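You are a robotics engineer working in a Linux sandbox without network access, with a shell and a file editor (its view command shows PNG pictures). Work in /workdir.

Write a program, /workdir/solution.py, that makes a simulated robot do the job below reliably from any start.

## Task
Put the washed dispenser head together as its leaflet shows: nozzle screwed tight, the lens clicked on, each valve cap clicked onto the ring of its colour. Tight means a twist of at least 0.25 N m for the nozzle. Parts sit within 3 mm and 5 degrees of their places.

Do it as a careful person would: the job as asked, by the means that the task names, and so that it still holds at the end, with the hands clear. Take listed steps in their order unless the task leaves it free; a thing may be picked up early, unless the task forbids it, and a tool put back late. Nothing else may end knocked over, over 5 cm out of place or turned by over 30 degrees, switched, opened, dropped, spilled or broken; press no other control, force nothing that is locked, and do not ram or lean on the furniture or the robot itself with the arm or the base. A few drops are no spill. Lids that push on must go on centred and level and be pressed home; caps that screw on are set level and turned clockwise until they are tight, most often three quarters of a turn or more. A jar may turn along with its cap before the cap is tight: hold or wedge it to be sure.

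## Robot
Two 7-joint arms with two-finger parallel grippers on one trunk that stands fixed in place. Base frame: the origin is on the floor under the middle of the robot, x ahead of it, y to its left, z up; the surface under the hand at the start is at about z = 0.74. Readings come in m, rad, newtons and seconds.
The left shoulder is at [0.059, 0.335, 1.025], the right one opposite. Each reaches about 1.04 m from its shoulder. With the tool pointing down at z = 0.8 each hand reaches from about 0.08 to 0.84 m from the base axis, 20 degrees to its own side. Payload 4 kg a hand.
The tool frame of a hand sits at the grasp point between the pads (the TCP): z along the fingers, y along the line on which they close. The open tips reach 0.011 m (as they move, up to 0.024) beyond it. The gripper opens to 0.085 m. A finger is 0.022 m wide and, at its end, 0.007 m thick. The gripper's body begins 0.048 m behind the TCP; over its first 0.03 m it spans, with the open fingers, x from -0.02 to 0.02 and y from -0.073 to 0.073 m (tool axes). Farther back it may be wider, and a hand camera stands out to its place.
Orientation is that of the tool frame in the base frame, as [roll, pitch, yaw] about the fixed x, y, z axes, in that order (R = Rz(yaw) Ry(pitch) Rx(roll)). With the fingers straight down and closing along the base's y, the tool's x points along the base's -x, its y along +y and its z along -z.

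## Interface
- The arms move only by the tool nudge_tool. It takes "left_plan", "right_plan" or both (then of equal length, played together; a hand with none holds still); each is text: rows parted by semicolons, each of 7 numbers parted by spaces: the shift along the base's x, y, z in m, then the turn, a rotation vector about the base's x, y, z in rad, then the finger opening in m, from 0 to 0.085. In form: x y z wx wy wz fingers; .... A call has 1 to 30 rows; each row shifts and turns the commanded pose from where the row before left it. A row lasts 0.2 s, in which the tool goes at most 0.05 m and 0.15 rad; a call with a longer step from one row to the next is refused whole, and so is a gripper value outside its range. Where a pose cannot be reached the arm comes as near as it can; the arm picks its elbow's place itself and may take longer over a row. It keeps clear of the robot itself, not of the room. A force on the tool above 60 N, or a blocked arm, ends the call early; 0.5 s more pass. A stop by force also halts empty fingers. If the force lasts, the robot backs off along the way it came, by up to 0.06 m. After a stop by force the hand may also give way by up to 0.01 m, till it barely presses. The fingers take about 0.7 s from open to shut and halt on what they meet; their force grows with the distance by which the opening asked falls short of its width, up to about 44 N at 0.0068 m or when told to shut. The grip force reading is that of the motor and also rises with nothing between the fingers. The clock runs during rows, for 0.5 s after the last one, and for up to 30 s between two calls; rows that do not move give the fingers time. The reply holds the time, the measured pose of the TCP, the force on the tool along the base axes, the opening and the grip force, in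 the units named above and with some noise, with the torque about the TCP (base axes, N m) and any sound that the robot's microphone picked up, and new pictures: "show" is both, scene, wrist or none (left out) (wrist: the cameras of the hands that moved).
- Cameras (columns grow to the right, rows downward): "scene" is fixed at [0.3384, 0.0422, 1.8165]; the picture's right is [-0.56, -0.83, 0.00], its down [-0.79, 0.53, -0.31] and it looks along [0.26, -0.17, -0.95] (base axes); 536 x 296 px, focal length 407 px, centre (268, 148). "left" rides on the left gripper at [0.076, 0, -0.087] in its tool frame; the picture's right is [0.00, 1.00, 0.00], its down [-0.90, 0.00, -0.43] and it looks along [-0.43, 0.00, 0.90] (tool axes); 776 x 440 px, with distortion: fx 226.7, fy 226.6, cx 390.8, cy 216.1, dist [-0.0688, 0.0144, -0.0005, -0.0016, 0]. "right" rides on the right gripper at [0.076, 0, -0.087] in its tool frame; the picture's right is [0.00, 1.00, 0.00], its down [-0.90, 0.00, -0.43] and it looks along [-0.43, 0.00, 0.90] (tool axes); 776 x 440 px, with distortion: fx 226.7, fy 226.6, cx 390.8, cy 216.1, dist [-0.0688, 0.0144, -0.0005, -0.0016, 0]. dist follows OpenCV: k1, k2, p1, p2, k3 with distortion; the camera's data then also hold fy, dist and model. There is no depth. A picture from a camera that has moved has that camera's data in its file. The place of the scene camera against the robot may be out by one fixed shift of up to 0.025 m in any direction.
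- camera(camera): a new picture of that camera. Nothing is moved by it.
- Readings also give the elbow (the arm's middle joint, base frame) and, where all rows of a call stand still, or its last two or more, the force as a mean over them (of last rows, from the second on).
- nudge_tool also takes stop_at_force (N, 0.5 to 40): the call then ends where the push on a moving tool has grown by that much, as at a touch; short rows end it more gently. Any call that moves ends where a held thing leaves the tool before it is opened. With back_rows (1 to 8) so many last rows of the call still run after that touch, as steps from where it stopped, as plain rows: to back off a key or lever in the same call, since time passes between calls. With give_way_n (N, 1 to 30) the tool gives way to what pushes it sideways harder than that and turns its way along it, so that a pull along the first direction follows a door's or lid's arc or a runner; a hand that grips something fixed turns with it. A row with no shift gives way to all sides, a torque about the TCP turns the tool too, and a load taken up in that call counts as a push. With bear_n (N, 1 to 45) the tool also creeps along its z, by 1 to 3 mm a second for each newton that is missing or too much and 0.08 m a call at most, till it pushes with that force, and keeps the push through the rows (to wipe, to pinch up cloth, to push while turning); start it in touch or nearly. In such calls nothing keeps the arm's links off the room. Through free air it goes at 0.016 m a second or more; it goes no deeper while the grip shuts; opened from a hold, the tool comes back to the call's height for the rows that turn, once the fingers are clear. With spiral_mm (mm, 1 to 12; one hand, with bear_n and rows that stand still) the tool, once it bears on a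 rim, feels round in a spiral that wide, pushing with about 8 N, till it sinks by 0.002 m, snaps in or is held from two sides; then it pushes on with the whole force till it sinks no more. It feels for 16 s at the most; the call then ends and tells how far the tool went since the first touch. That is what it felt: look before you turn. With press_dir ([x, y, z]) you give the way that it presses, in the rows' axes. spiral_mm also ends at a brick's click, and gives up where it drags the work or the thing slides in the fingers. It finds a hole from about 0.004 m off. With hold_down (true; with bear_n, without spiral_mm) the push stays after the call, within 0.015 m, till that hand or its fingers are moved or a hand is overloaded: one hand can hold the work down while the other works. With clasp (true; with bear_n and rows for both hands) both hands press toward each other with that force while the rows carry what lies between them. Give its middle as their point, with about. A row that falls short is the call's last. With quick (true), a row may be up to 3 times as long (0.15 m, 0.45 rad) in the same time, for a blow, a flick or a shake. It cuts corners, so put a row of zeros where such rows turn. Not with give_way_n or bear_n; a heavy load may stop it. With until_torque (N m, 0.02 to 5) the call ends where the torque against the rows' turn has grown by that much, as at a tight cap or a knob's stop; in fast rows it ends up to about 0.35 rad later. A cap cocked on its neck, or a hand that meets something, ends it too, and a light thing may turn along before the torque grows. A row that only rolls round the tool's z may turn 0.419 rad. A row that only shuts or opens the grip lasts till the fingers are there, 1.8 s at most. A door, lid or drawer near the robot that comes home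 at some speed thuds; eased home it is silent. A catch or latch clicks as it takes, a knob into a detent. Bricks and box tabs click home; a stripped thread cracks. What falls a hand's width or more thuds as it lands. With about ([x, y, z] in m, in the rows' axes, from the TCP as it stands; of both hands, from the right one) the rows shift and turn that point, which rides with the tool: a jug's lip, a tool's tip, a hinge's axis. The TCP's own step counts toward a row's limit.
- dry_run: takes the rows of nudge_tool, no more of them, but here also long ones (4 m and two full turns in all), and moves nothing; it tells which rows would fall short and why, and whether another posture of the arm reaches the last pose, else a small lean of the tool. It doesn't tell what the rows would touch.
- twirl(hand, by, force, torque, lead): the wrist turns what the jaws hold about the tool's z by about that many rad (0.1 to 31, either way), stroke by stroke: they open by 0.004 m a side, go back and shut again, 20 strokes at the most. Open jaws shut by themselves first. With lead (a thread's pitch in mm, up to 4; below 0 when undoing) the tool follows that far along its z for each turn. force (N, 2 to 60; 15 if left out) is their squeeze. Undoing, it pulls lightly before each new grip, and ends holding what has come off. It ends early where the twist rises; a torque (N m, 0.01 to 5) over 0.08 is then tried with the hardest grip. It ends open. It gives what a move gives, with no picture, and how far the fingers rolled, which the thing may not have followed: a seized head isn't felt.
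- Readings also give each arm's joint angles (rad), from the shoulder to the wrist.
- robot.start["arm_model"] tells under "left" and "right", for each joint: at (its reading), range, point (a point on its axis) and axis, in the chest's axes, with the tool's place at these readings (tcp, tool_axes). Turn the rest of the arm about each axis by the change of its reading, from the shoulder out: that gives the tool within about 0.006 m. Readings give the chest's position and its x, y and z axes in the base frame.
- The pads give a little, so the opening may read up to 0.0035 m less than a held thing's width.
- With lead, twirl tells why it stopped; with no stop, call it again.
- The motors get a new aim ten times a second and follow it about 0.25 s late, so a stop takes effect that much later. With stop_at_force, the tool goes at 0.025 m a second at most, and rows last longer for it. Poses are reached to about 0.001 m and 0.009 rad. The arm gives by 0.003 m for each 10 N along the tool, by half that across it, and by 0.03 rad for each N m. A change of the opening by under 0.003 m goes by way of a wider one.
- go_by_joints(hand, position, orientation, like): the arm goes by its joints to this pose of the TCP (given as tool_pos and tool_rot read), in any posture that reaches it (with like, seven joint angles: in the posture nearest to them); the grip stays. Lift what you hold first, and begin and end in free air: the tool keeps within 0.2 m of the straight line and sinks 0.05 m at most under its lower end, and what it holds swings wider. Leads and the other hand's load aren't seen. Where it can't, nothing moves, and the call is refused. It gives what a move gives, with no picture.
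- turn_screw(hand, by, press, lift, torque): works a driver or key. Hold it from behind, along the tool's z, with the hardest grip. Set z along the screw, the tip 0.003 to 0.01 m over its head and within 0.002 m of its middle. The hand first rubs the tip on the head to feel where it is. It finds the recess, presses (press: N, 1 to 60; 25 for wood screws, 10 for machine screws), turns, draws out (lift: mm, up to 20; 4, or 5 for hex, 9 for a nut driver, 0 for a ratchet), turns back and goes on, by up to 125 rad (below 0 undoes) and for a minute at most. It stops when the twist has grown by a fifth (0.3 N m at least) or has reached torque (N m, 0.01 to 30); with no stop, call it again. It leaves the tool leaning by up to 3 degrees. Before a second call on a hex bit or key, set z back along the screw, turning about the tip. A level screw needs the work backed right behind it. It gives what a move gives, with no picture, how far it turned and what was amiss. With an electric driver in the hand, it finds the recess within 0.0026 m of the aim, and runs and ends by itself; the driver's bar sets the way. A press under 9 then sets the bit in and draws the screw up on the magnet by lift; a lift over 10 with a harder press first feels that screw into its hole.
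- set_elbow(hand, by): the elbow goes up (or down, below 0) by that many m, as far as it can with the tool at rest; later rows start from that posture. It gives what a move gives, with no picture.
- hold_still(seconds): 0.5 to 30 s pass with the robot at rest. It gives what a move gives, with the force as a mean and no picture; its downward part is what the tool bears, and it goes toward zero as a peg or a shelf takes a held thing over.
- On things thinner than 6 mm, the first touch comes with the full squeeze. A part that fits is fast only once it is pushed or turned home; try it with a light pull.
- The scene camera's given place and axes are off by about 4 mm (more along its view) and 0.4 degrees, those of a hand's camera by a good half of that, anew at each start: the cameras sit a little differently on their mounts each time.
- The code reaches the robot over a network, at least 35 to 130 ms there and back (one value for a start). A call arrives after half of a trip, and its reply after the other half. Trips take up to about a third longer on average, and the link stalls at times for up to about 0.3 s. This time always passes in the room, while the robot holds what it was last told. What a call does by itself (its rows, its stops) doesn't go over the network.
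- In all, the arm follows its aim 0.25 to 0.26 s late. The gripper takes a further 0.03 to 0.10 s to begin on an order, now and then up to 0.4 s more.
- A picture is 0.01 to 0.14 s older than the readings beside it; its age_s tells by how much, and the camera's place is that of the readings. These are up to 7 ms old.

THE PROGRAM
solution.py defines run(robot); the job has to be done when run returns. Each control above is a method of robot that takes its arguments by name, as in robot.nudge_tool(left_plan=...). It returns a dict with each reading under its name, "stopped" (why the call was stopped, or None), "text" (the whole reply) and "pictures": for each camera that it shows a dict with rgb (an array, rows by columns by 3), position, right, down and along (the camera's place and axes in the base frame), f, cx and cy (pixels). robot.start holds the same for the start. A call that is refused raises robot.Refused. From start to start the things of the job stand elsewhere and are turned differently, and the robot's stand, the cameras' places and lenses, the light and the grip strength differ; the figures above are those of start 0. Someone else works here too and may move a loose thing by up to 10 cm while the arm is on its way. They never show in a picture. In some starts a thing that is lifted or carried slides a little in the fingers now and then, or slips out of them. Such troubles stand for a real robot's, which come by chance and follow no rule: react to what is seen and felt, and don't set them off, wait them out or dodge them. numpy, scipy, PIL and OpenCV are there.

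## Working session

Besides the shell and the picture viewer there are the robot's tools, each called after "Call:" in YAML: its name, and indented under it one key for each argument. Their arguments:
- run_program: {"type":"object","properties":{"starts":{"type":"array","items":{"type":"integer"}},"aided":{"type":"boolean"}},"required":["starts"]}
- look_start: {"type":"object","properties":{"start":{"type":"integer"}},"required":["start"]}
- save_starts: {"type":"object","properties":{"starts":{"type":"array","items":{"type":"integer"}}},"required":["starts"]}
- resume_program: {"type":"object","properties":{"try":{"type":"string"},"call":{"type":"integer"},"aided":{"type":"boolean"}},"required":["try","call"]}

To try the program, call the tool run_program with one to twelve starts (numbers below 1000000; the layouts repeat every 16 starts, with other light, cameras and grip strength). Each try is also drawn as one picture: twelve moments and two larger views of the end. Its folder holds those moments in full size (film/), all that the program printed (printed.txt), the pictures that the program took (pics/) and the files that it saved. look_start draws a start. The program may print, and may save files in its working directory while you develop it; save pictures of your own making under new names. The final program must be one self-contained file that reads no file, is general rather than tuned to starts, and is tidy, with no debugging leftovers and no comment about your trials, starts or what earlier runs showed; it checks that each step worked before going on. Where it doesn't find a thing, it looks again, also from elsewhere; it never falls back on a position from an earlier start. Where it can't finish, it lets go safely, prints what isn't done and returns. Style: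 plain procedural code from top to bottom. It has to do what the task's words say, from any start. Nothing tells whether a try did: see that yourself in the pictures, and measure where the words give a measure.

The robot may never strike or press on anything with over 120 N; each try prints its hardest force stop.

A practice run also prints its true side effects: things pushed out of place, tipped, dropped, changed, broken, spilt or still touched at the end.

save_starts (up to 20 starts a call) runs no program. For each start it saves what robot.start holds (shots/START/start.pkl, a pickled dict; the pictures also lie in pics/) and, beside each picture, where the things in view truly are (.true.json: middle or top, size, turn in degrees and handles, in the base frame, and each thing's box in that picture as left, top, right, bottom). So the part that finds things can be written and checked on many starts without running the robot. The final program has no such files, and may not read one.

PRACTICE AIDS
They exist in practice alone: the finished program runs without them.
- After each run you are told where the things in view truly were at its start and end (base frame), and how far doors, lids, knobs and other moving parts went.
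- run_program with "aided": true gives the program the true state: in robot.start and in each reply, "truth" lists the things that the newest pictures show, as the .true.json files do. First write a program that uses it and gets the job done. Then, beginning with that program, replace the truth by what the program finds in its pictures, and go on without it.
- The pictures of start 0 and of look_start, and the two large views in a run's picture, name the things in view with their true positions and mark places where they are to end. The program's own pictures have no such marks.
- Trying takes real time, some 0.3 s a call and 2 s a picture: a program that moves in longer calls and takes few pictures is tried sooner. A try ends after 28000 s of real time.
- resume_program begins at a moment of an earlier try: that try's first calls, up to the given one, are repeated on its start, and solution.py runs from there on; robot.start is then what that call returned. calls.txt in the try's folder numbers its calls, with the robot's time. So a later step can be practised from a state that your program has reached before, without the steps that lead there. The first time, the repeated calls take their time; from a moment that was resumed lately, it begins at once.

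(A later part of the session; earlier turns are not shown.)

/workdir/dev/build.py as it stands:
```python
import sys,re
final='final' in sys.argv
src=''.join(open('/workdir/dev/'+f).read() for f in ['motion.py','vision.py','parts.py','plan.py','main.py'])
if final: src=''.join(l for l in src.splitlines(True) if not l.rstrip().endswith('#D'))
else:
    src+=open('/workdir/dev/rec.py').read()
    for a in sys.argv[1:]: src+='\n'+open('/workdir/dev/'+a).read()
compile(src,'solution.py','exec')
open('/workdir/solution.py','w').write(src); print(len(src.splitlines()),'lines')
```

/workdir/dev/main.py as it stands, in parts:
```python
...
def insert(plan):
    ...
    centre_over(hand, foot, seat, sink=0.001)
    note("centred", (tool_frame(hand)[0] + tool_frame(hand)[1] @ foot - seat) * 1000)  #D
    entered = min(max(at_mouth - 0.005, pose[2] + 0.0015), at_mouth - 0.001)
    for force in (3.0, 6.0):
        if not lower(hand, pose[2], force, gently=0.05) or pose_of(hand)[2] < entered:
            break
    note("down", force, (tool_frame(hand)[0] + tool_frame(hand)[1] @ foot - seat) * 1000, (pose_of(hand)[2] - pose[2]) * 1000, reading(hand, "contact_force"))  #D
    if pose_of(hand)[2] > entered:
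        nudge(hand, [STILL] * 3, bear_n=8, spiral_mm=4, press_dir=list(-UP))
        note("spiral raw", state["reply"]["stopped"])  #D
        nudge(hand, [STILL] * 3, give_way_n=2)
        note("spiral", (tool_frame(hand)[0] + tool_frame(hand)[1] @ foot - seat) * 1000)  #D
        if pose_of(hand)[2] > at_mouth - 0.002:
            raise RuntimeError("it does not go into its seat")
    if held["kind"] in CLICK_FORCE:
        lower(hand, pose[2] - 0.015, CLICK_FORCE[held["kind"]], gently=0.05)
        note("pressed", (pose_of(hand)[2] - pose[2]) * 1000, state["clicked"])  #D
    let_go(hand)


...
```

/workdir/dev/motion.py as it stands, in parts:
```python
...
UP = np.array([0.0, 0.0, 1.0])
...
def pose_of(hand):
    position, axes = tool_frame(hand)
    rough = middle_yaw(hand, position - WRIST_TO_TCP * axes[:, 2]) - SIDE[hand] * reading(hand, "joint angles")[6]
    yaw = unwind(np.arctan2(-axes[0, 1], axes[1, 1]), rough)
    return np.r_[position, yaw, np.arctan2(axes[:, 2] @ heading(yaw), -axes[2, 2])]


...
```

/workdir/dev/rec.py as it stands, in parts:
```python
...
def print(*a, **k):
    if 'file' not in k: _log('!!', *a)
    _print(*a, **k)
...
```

View /workdir/runs/011_start11/film.png

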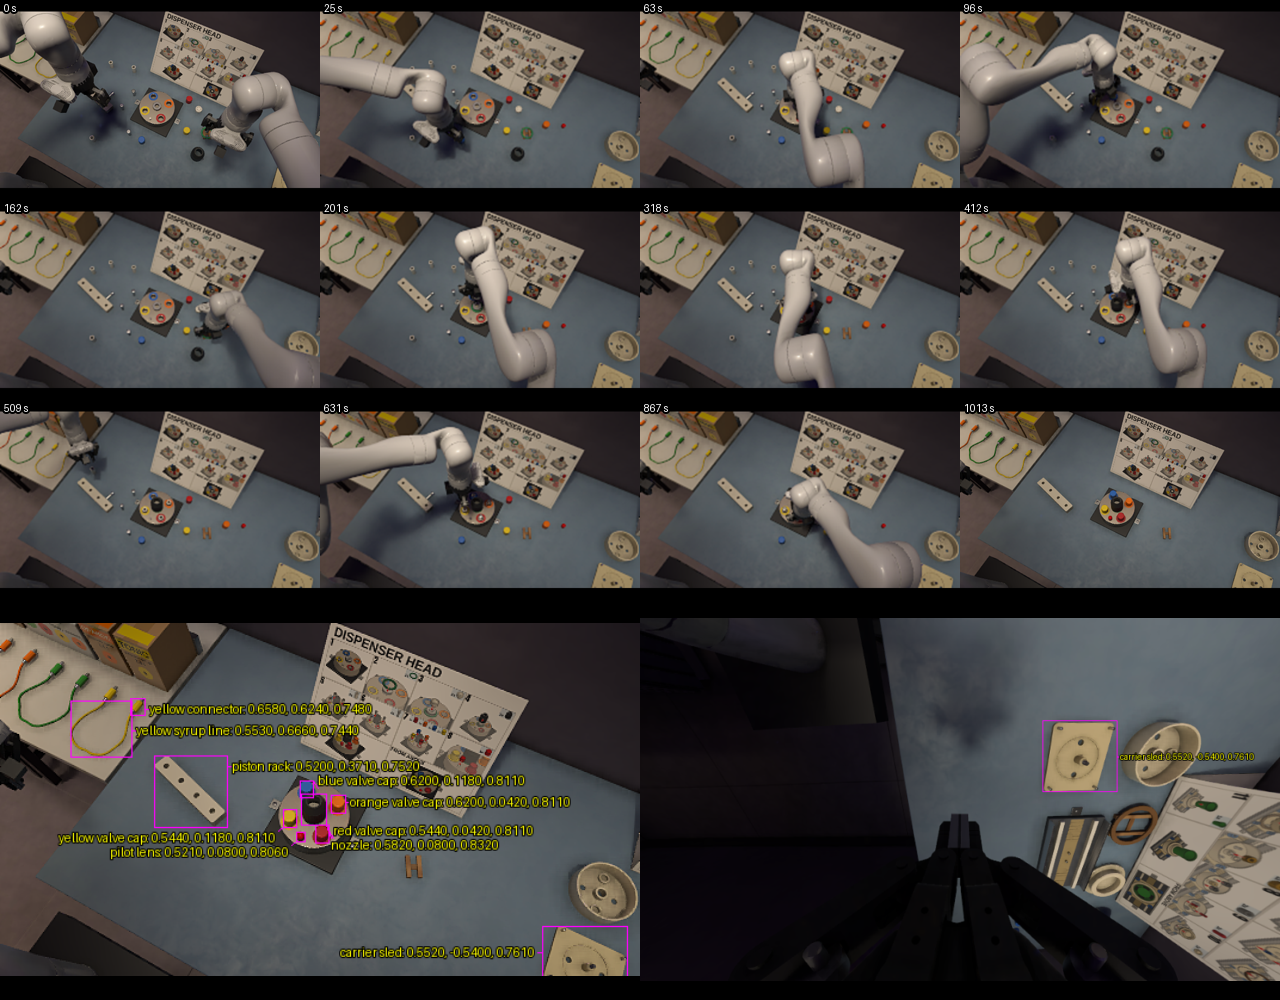

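```bash
cd /workdir/runs/011_start11; ls . film | head -40; awk '$1>650 && $1<762' log.txt | cut -c1-190 | grep -v "dry every"
```

```text
.:
calls.txt
film
film.png
log.txt
pics
pics.rec
printed.txt
solution.py

film:
00_0s.png
01_25s.png
02_63s.png
03_96s.png
04_162s.png
05_201s.png
06_318s.png
07_412s.png
08_509s.png
09_631s.png
10_867s.png
11_1013s.png
 650.5 ## felt piston 3.00 -0.04 False
 650.5 ## plan left 19.80 piston/pla(549.0 310.4 747 t85 d-19 s0.35 T2.5) [0.55 0.31 0.77 2.81 0.  ] [0.42 0.16 0.77 2.79 0.  ] False
 650.5   c330 nudge l 8  [476.4 336.4 873.3] [ 0.3  0.2 -0.2] 0.1 [-0.3  0.5 -0.3  1.9  0.2  0.8  0.2] 
 653.1   c331 nudge l 1 {'show': 'wrist'} [476.4 336.4 873.3] [0.4 0.5 0.2] 0.1 [-0.3  0.5 -0.3  1.9  0.2  0.8  0.2] 
 653.9 ## seen piston/pla(548.3 310.4 747 t85 d-19 s0.49 T2.5)
 653.9 ## plan left 18.50 piston/pla(546.5 306.5 747 t85 d165 s0.54 T2.5) [0.56 0.3  0.77 2.89 0.  ] [0.43 0.16 0.77 2.97 0.  ] False
 653.9   c333 nudge l 4  [559.3 301.9 894. ] [-0.7  0.  -0.6] 21.0 [-0.1  0.6 -0.3  1.5  0.2  1.   0. ] 
 655.8   c334 nudge l 1  [560.5 303.4 856.1] [-0.7  0.2  0.1] 21.0 [-0.1  0.7 -0.3  1.6  0.2  0.9  0. ] 
 656.6   c335 nudge l 1 {'show': 'wrist'} [560.  303.7 855.7] [0.2 0.1 0. ] 21.0 [-0.1  0.7 -0.3  1.6  0.2  0.9  0. ] 
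 657.4 ## seen piston/pla(548.6 310.2 747 t85 d165 s0.38 T2.5)
 657.4   c336 nudge l 1  [560.4 306.6 855.8] [0.1 0.1 1.1] 21.0 [-0.1  0.7 -0.3  1.6  0.2  0.9  0. ] 
 658.3   c337 nudge l 3 {'stop_at_force': 5.0} [559.7 306.7 765.8] [ 0.8  0.4 -0.3] 21.0 [-0.1  0.8 -0.2  1.7  0.3  0.7 -0. ] 
 662.5   c338 nudge l 1 {'show': 'wrist'} [559.9 306.8 766.2] [ 0.3 -1.2  0.3] 21.0 [-0.1  0.8 -0.2  1.7  0.3  0.7 -0. ] 
 663.2 ## seen piston/pla(552.1 310.4 747 t85 d164 s0.24 T2.5)
 663.2   c339 nudge l 1  [561.1 309.2 765.2] [-0.1 -0.3  0.5] 21.0 [-0.1  0.8 -0.3  1.6  0.3  0.7  0. ] 
 664.2   c340 nudge l 1  [561.  309.1 765.2] [-0.5  0.2  0.5] 16.5 [-0.1  0.8 -0.3  1.6  0.3  0.7  0. ] 
 665.4   c341 nudge l 1  [561.  309.1 765.2] [-0.5  0.8 -0.1] 26.5 [-0.1  0.8 -0.3  1.6  0.3  0.7  0. ] 
 666.4 !! piston: the fingers did not close on it
 666.4   c342 nudge l 22  [496.5 345.9 930. ] [-0.3  0.7  0.1] 84.7 [-0.7  0.6 -1.   1.7  0.6  1.1  2.2] 
 671.4   c343 nudge l 1 {'show': 'wrist'} [496.5 345.9 930.1] [-0.3 -0.2  0.5] 84.7 [-0.7  0.6 -1.   1.7  0.6  1.1  2.2] 
 672.2   c344 nudge l 5  [587.8 437.5 929.8] [-1.  -0.9 -0.3] 84.7 [-0.7  0.8 -0.9  1.3  0.6  1.3  2.3] 
 673.9   c345 nudge l 1 {'show': 'wrist'} [587.3 438.4 930.1] [ 0.1 -0.3  0.3] 84.7 [-0.7  0.8 -0.9  1.3  0.6  1.3  2.3] 
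 674.6   c346 nudge l 7  [605.5 254.3 929. ] [ 0.6 -0.2  0.1] 84.7 [-0.3  0.9 -1.   1.3  0.7  1.4  2.2] 
 676.7   c347 nudge l 1 {'show': 'wrist'} [605.3 254.7 929.1] [0.1 0.1 0.4] 84.7 [-0.3  0.9 -1.   1.3  0.7  1.4  2.2] 
 677.4   c348 nudge l 6  [666.1 347.5 930.6] [-0.8  0.   0.2] 84.7 [-0.4  1.  -0.9  1.   0.7  1.5  2.3] 
 679.6   c349 nudge l 1 {'show': 'wrist'} [666.  347.4 930.7] [ 0.1  0.4 -0.6] 84.7 [-0.4  1.  -0.9  1.   0.7  1.4  2.3] 
 680.4 ## found ['piston/pla(550.4 314.7 747 t85 d-21 s0.33 T3.2)']
 680.4 ## plan left 21.90 piston/pla(550.4 314.7 747 t85 d-21 s0.33 T3.2) [0.55 0.32 0.77 2.77 0.  ] [0.42 0.16 0.77 2.79 0.  ] False
 680.4   c350 nudge l 20  [479.5 341.1 875.2] [-0.2 -1.5 -0.9] 84.7 [-0.3  0.5 -0.4  1.8  0.2  0.8  0.2] 
 687.3   c351 nudge l 1 {'show': 'wrist'} [479.9 341.4 875.5] [0.1 0.6 0. ] 84.7 [-0.3  0.5 -0.4  1.8  0.2  0.8  0.2] 
 688.1 ## seen piston/pla(550.9 312.7 747 t85 d-21 s0.39 T3.2)
 688.1 ## plan left 19.70 piston/pla(549.2 312.9 747 t85 d-17 s0.53 T3.2) [0.55 0.31 0.77 2.85 0.  ] [0.42 0.16 0.77 2.79 0.  ] False
 688.1   c353 nudge l 3  [548.5 313.2 885.9] [0.8 0.2 0.3] 21.3 [-0.2  0.6 -0.3  1.6  0.2  1.   0.1] 
 689.8   c354 nudge l 1  [548.7 313.4 855.7] [ 0.5 -1.   0.1] 21.3 [-0.2  0.7 -0.3  1.6  0.3  0.9  0. ] 
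 690.6   c355 nudge l 1 {'show': 'wrist'} [548.4 313.7 855.9] [-0.4  0.1  0.2] 21.3 [-0.2  0.7 -0.3  1.6  0.3  0.9  0. ] 
 691.5 ## seen piston/pla(550.4 312.4 747 t85 d-17 s0.46 T3.2)
 691.5   c356 nudge l 1  [549.2 312.4 856.2] [-0.9  0.1  0. ] 21.3 [-0.2  0.7 -0.3  1.6  0.3  0.9  0. ] 
 692.4   c357 nudge l 3 {'stop_at_force': 5.0} [548.3 312.  764. ] [0.2 0.3 0.2] 21.3 [-0.1  0.8 -0.3  1.7  0.3  0.7 -0. ] 
 696.6   c358 nudge l 1 {'show': 'wrist'} [548.5 312.1 764.3] [-0.1 -0.8 -0.4] 21.3 [-0.1  0.8 -0.3  1.7  0.3  0.7 -0. ] 
 697.4 ## seen piston/pla(550.1 312.7 747 t85 d-17 s0.51 T3.2)
 697.4   c359 nudge l 1  [549.1 312.6 765.5] [0.4 0.9 0.2] 21.3 [-0.1  0.8 -0.3  1.7  0.3  0.7 -0. ] 
 698.4   c360 nudge l 1  [549.  312.6 765.6] [-1.6  0.6  0.1] 10.8 [-0.1  0.8 -0.3  1.7  0.3  0.7 -0. ] 
 699.5 ## held [ 0.89  0.   18.18] [ 1.    0.01 -0.09] 10.80
 699.5   c361 nudge l 9  [418.8 160.  915.4] [-0.6 -0.4 -0.5] 10.8 [ 0.1  0.4 -0.4  1.9  0.2  0.9 -0.3] 
 701.9   c362 nudge l 17 {'stop_at_force': 3.0} [420.1 160.3 765.7] [0.1 0.2 0. ] 10.8 [ 0.2  0.7 -0.3  2.   0.4  0.5 -0.4] stopped in row 11 (left hand): TOUCH
 709.5   c363 nudge l 1  [420.1 160.2 765.6] [-0.3  0.9 -0.4] 20.8 [ 0.2  0.7 -0.3  2.   0.4  0.5 -0.4] 
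 710.5   c364 nudge l 4  [420.  159.6 915.8] [ 0.2  0.2 -0.2] 20.8 [ 0.1  0.4 -0.4  1.9  0.2  0.9 -0.3] 
 711.9 ## plan left 16.60 piston/pla(420.9 160.0 747 t85 d-20 s0.00 T5.0) [0.42 0.16 0.77 2.79 0.35] [ 0.34 -0.    0.76  3.14 -1.13] False
 711.9   c365 nudge l 3  [351.2 187.5 875.1] [ 0.4  0.8 -0.3] 20.8 [ 0.1  0.3 -0.4  2.1  0.2  0.7 -0.3] 
 713.7   c366 nudge l 1 {'show': 'wrist'} [351.6 187.  875.1] [-0.5 -0.3  0. ] 20.8 [ 0.1  0.3 -0.4  2.1  0.2  0.7 -0.3] 
 714.5 ## seen piston/pla(420.5 160.0 747 t85 d-20 s0.52 T5.0)
 714.5 ## dry left hand would fall short: row 7 (row 7: the arm would meet the robot's body; short by 0.1 m and 0.0 rad; another posture of the arm reaches the last pose)
 714.5 ## plan left 15.00 piston/pla(420.3 160.1 747 t85 d-20 s0.52 T5.0) [0.42 0.16 0.77 2.79 0.35] [ 0.42 -0.13  0.76  2.62 -1.13] False
 714.5   c369 nudge l 4  [415.8 158.5 915.4] [0.  1.1 0.6] 20.8 [ 0.3  0.6 -0.3  1.5  0.1  1.4 -0.2] 
 716.7   c370 nudge l 2  [418.9 160.9 852.9] [ 0.3 -0.6  0.5] 20.8 [ 0.3  0.7 -0.3  1.6  0.1  1.2 -0.2] 
 717.7   c371 nudge l 1 {'show': 'wrist'} [419.5 161.4 852.9] [-0.2  0.6  0.4] 20.8 [ 0.3  0.7 -0.3  1.6  0.1  1.2 -0.2] 
 718.5 ## seen piston/pla(421.0 159.6 747 t85 d-20 s0.52 T5.0)
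 718.5   c372 nudge l 1  [420.  160.2 853. ] [-0.1  0.6 -0.3] 20.8 [ 0.3  0.7 -0.3  1.6  0.1  1.2 -0.2] 
 719.4   c373 nudge l 3 {'stop_at_force': 5.0} [417.9 160.5 767.9] [0.8 0.3 1. ] 20.5 [ 0.3  0.9 -0.2  1.6  0.2  1.  -0.2] 
 723.3   c374 nudge l 1 {'show': 'wrist'} [418.1 160.4 768.3] [-0.1  0.9  0.6] 20.5 [ 0.3  0.9 -0.2  1.6  0.2  1.  -0.2] 
 724.1 ## seen piston/pla(421.4 160.0 747 t85 d-20 s0.59 T5.0)
 724.1   c375 nudge l 1  [421.1 161.1 768.5] [ 0.9 -1.  -0.2] 20.8 [ 0.3  0.8 -0.2  1.6  0.2  1.  -0.2] 
 725.1   c376 nudge l 1  [420.9 161.  768.3] [-0.3 -0.3  1.2] 10.8 [ 0.3  0.9 -0.2  1.6  0.2  1.  -0.2] 
 726.1 ## held [ 7.66  0.   19.44] [ 0.91 -0.   -0.42] 10.80
 726.1   c377 nudge l 16  [ 421.8 -130.1  875.9] [ 0.4  0.3 -0.7] 10.8 [ 1.6  0.9  0.6  2.2 -0.5 -0.8 -0.3] 
 731.6   c378 nudge l 16 {'stop_at_force': 3.0} [ 422.9 -130.6  765.6] [ 0.4 -0.7  1. ] 10.8 [ 1.6  1.2  0.4  2.2 -0.6 -1.  -0.5] stopped in row 11 (left hand): TOUCH
 737.8   c379 nudge l 1  [ 422.4 -129.8  765.4] [ 0.1 -0.5  0.3] 20.7 [ 1.6  1.2  0.4  2.2 -0.6 -1.  -0.5] 
 738.8   c380 nudge l 3  [ 422.5 -129.1  876.3] [ 0.2 -0.1 -0.2] 20.7 [ 1.6  0.9  0.5  2.2 -0.6 -0.8 -0.3] 
 740.0 ## plan left 2.30 piston/pla(441.0 -140.9 764 t0 d0 s0.00 T5.0) [ 0.44 -0.14  0.79  0.87  0.  ] [0.62 0.12 0.83 0.87 0.  ] True
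 740.0   c381 nudge l 18  [491.9 -83.4 910.3] [-0.9 -0.8 -0.8] 20.7 [ 0.4  1.  -1.   1.1  0.8  1.4  1.1] 
 744.5   c382 nudge l 1 {'show': 'wrist'} [491.6 -83.6 910.5] [-0.4  0.2  1.3] 20.7 [ 0.4  1.  -1.   1.1  0.8  1.4  1.1] 
 745.3 ## seen piston/pla(440.8 -140.7 764 t0 d0 s0.67 T5.0)
 745.3 ## plan left 1.80 piston/pla(440.8 -140.6 764 t0 d0 s0.68 T5.0) [ 0.44 -0.14  0.79  0.87  0.  ] [0.62 0.12 0.83 0.87 0.  ] True
 745.3   c384 nudge l 3  [ 440.8 -140.6  874.1] [-0.3 -0.1  0.3] 26.8 [ 0.5  1.  -1.   1.1  0.8  1.4  0.9] 
 747.6   c385 nudge l 1  [ 440.5 -140.5  855.5] [ 0.  -0.1  0.4] 26.8 [ 0.5  1.1 -0.9  1.1  0.8  1.3  0.9] 
 749.1   c386 nudge l 1 {'show': 'wrist'} [ 440.6 -140.5  855.7] [-0.4  0.  -0.3] 26.8 [ 0.5  1.1 -0.9  1.1  0.8  1.3  0.9] 
 749.9 ## seen piston/pla(441.0 -141.7 764 t0 d0 s0.45 T5.0)
 749.9   c387 nudge l 1  [ 440.6 -140.5  855.6] [-0.5  0.3  0.2] 26.8 [ 0.5  1.1 -0.9  1.1  0.8  1.3  0.9] 
 750.8   c388 nudge l 2 {'stop_at_force': 5.0} [ 439.9 -139.8  787.9] [-0.2  0.   0. ] 26.8 [ 0.5  1.1 -0.9  1.2  0.9  1.2  0.9] 
 754.0   c389 nudge l 1 {'show': 'wrist'} [ 439.9 -139.8  788.5] [-0.4  0.4 -0.2] 26.8 [ 0.5  1.1 -0.9  1.2  0.9  1.2  0.9] 
 754.8 ## seen piston/pla(441.1 -140.5 764 t0 d0 s0.47 T5.0)
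 754.8   c390 nudge l 1  [ 441.6 -141.3  789.2] [ 0.9 -0.1 -0.1] 26.8 [ 0.5  1.1 -0.9  1.2  0.9  1.2  0.9] 
 755.8   c391 nudge l 1  [ 441.8 -141.3  789.3] [ 0.2 -0.2 -0.4] 16.8 [ 0.5  1.1 -0.9  1.2  0.9  1.2  0.9] 
 757.0 ## held [ 0.32  0.   25.22] [-0.    0.01 -1.  ] 16.80
 757.0   c392 nudge l 10  [618.1 117.6 927.2] [-1.1 -0.4 -0.9] 16.8 [-0.   1.  -1.   1.1  0.8  1.5  1.5] 
 759.6   c393 nudge l 1 {'show': 'wrist'} [618.1 118.  928. ] [ 0.1 -0.6  0.1] 16.8 [-0.   1.  -1.   1.1  0.8  1.5  1.5] 
 760.4 ## slid? 0.60 0.60 0.80 [ 2.01  0.02 -1.54]
 760.4   c394 nudge l 2 {'stop_at_force': 4.0} [619.5 118.8 879.7] [-0.5  0.2  0.4] 16.8 [-0.   1.  -1.   1.1  0.8  1.4  1.4] 
```

```bash
cd /workdir/runs/011_start11; awk '($1>208 && $1<222) || ($1>812 && $1<828)' log.txt | cut -c1-230 | grep -v "dry every"
```

```text
 208.3   c99 nudge r 1  [582.7  81.4 847.9] [-0.1  0.6 -0.7] 30.2 [ 0.5  1.1 -0.4  0.8  0.4  1.4 -0.1] 
 209.1 ## centred [ 0.68  1.16 18.3 ]
 209.1   c100 nudge r 7 {'stop_at_force': 3.0} [582.9  80.9 839.6] [-0.7 -1.   0.2] 30.2 [ 0.5  1.1 -0.4  0.8  0.4  1.3 -0.1] stopped in row 6 (right hand): TOUCH
 210.9   c101 nudge r 3 {'stop_at_force': 6.0} [582.7  80.8 839.5] [ 0.5 -0.7  0.5] 30.2 [ 0.5  1.1 -0.4  0.8  0.4  1.3 -0.1] stopped in row 3 (right hand): TOUCH
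 212.3 ## down 6.00 [0.68 0.56 9.9 ] 5.05 [ 0.5 -0.7  0.5]
 212.3   c102 nudge r 3 {'bear_n': 8, 'spiral_mm': 4, 'press_dir': [np.float64(-0.0), np.float64(-0.0), np.float64(-1.0)]} [581.9  80.6 832.5] [ 0.3 -0.8  1.5] 30.2 [ 0.5  1.1 -0.4  0.8  0.4  1.3 -0.1] the right tool went since th
 215.0 ## spiral raw stopped in row 3 (right hand): it sank and bears again, or is held from two sides; the commanded pose is now the measured one
 215.0   c103 nudge r 3 {'give_way_n': 2} [582.   80.6 832.5] [ 0.  -0.4  0.4] 30.2 [ 0.5  1.1 -0.4  0.8  0.4  1.3 -0.1] 
 216.2 ## spiral [0.1  0.51 2.9 ]
 216.2   c104 nudge r 1  [582.   80.7 832.5] [ 0.3  1.1 -0.5] 40.2 [ 0.5  1.1 -0.4  0.8  0.4  1.3 -0.1] 
 217.2   c105 nudge r 1  [582.3  80.3 866.4] [ 0.3 -0.3 -1.6] 40.2 [ 0.5  1.1 -0.4  0.8  0.4  1.4 -0.1] 
 217.9   c106 nudge r 1  [582.6  80.1 866.3] [-0.4 -0.2  0.1] 40.2 [ 0.5  1.1 -0.4  0.8  0.4  1.4 -0.1] 
 218.7   c107 nudge r 1  [582.6  80.1 866.3] [ 0.9  0.1 -0.4] 0.1 [ 0.5  1.1 -0.4  0.8  0.4  1.4 -0.1] 
 219.9   c108 nudge r 7 {'stop_at_force': 3.0} [582.2  79.7 847.9] [-0.7  0.3  1.3] 0.1 [ 0.5  1.1 -0.4  0.8  0.4  1.3 -0.1] stopped in row 7 (right hand): TOUCH
 812.3 ## centred [-0.29  0.07 16.7 ]
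 812.3   c429 nudge r 9 {'stop_at_force': 3.0} [619.6  42.4 838.6] [-0.4  0.2 -1.2] 28.0 [ 0.4  1.2 -0.8  0.7  0.7  1.4  1.6] stopped in row 5 (right hand): TOUCH
 813.9   c430 nudge r 7 {'stop_at_force': 6.0} [620.5  42.3 837.7] [-1.2 -1.  -0.5] 28.0 [ 0.4  1.2 -0.8  0.8  0.7  1.4  1.6] stopped in row 5 (right hand): TOUCH
 815.5 ## down 6.00 [ 1.12  0.1  11.9 ] 11.88 [-1.2 -1.  -0.5]
 815.5   c431 nudge r 3 {'bear_n': 8, 'spiral_mm': 4, 'press_dir': [np.float64(-0.0), np.float64(-0.0), np.float64(-1.0)]} [619.3  40.6 827.2] [2.1 1.2 1.1] 28.0 [ 0.3  1.2 -0.8  0.8  0.7  1.3  1.5] the right tool went since the f
 822.9 ## spiral raw stopped in row 3 (right hand): it sank and bears again, or is held from two sides; the commanded pose is now the measured one
 822.9   c432 nudge r 3 {'give_way_n': 2} [619.3  40.6 827.2] [2.  2.4 0.7] 28.0 [ 0.3  1.2 -0.8  0.8  0.7  1.3  1.5] 
 824.1 ## spiral [ 0.4  -1.08  1.41]
 824.1   c433 nudge r 9 {'stop_at_force': 20.0} [619.9  41.  825.7] [-0.9 -0.8 20.6] 28.0 [ 0.3  1.2 -0.8  0.8  0.7  1.3  1.5] heard: snap
 826.5 ## pressed -0.12 True
 826.5   c434 nudge r 1  [620.   41.3 825.5] [-0.3 -0.8 -0.5] 37.6 [ 0.3  1.2 -0.8  0.8  0.7  1.3  1.6] 
```

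```bash
cd /workdir/dev; python - <<'E'
s=open('main.py').read()
s=s.replace("if pose_of(hand)[2] > at_mouth - 0.002:","if pose_of(hand)[2] > entered + 0.001:")
s=s.replace("press_dir=list(-UP)","press_dir=[0, 0, -1]")
open('main.py','w').write(s)
E
python build.py
cat > summ.py <<'E'
import sys,glob,re
for d in sorted(glob.glob('/workdir/runs/%s_*'%sys.argv[1]),key=lambda d:int(d.split('start')[-1])):
    out=[];felt=0
    try: L=open(d+'/log.txt').read().split('\n')
    except FileNotFoundError: continue
    for l in L:
        w=l.split()
        if len(w)<3: continue
        if w[1]=='!!': out.append(w[0][:-2]+' '+' '.join(w[2:])[:70])
        elif w[2]=='head' and w[1]=='##': out.append('head '+' '.join(w[3:]))
        elif w[2]=='spiral' and w[3]!='raw': out.append(w[0][:-2]+' spiral'+''.join(x+' ' for x in w[3:]))
        elif w[2]=='felt':
            felt+=1
            if w[5]=='None' or abs(float(w[5]))>0.8 or float(w[4])>3: out.append(w[0][:-2]+' '+' '.join(w[2:]))
        elif w[2]=='dry' and 'short' in l: out.append(w[0][:-2]+' dryshort')
        elif w[2]=='plan' and w[1]=='##' and (float(w[4])>12): out.append(w[0][:-2]+' cost '+w[4]+' '+w[5].split('(')[0]+w[8]+' '+w[-1])
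        elif w[2]=='slid?' and float(w[4])>float(w[3])+0.12: out.append(w[0][:-2]+' '+' '.join(w[2:6]))
    print(d.split('/')[-1],'felt',felt,'; '.join(out))
E
python summ.py 011
```

```text
1254 lines
011_start0 felt 16 head [582.05 -69.77 795.08 0.72] 0.78; 652 slid? 0.52 0.73 0.80; 819 cap: it is not where it was seen; 865 spiral[0.06 0.51 1.3 ] ; 960 The dispenser head is together.
011_start2 felt 16 head [581.95 -19.84 795.08 0.82] 0.74; 916 The dispenser head is together.
011_start11 felt 16 head [581.98 80.04 795.08 -0.21] 0.78; 216 spiral[0.1 0.51 2.9 ] ; 650 cost 19.80 piston/plat85 False; 653 cost 18.50 piston/plat85 False; 666 piston: the fingers did not close on it; 680 cost 21.90 piston/plat85 False; 688 cost 19.70 piston/plat85 False; 711 cost 16.60 piston/plat85 False; 714 dryshort; 714 cost 15.00 piston/plat85 False; 824 spiral[ 0.4 -1.08 1.41] ; 1013 The dispenser head is together.
```

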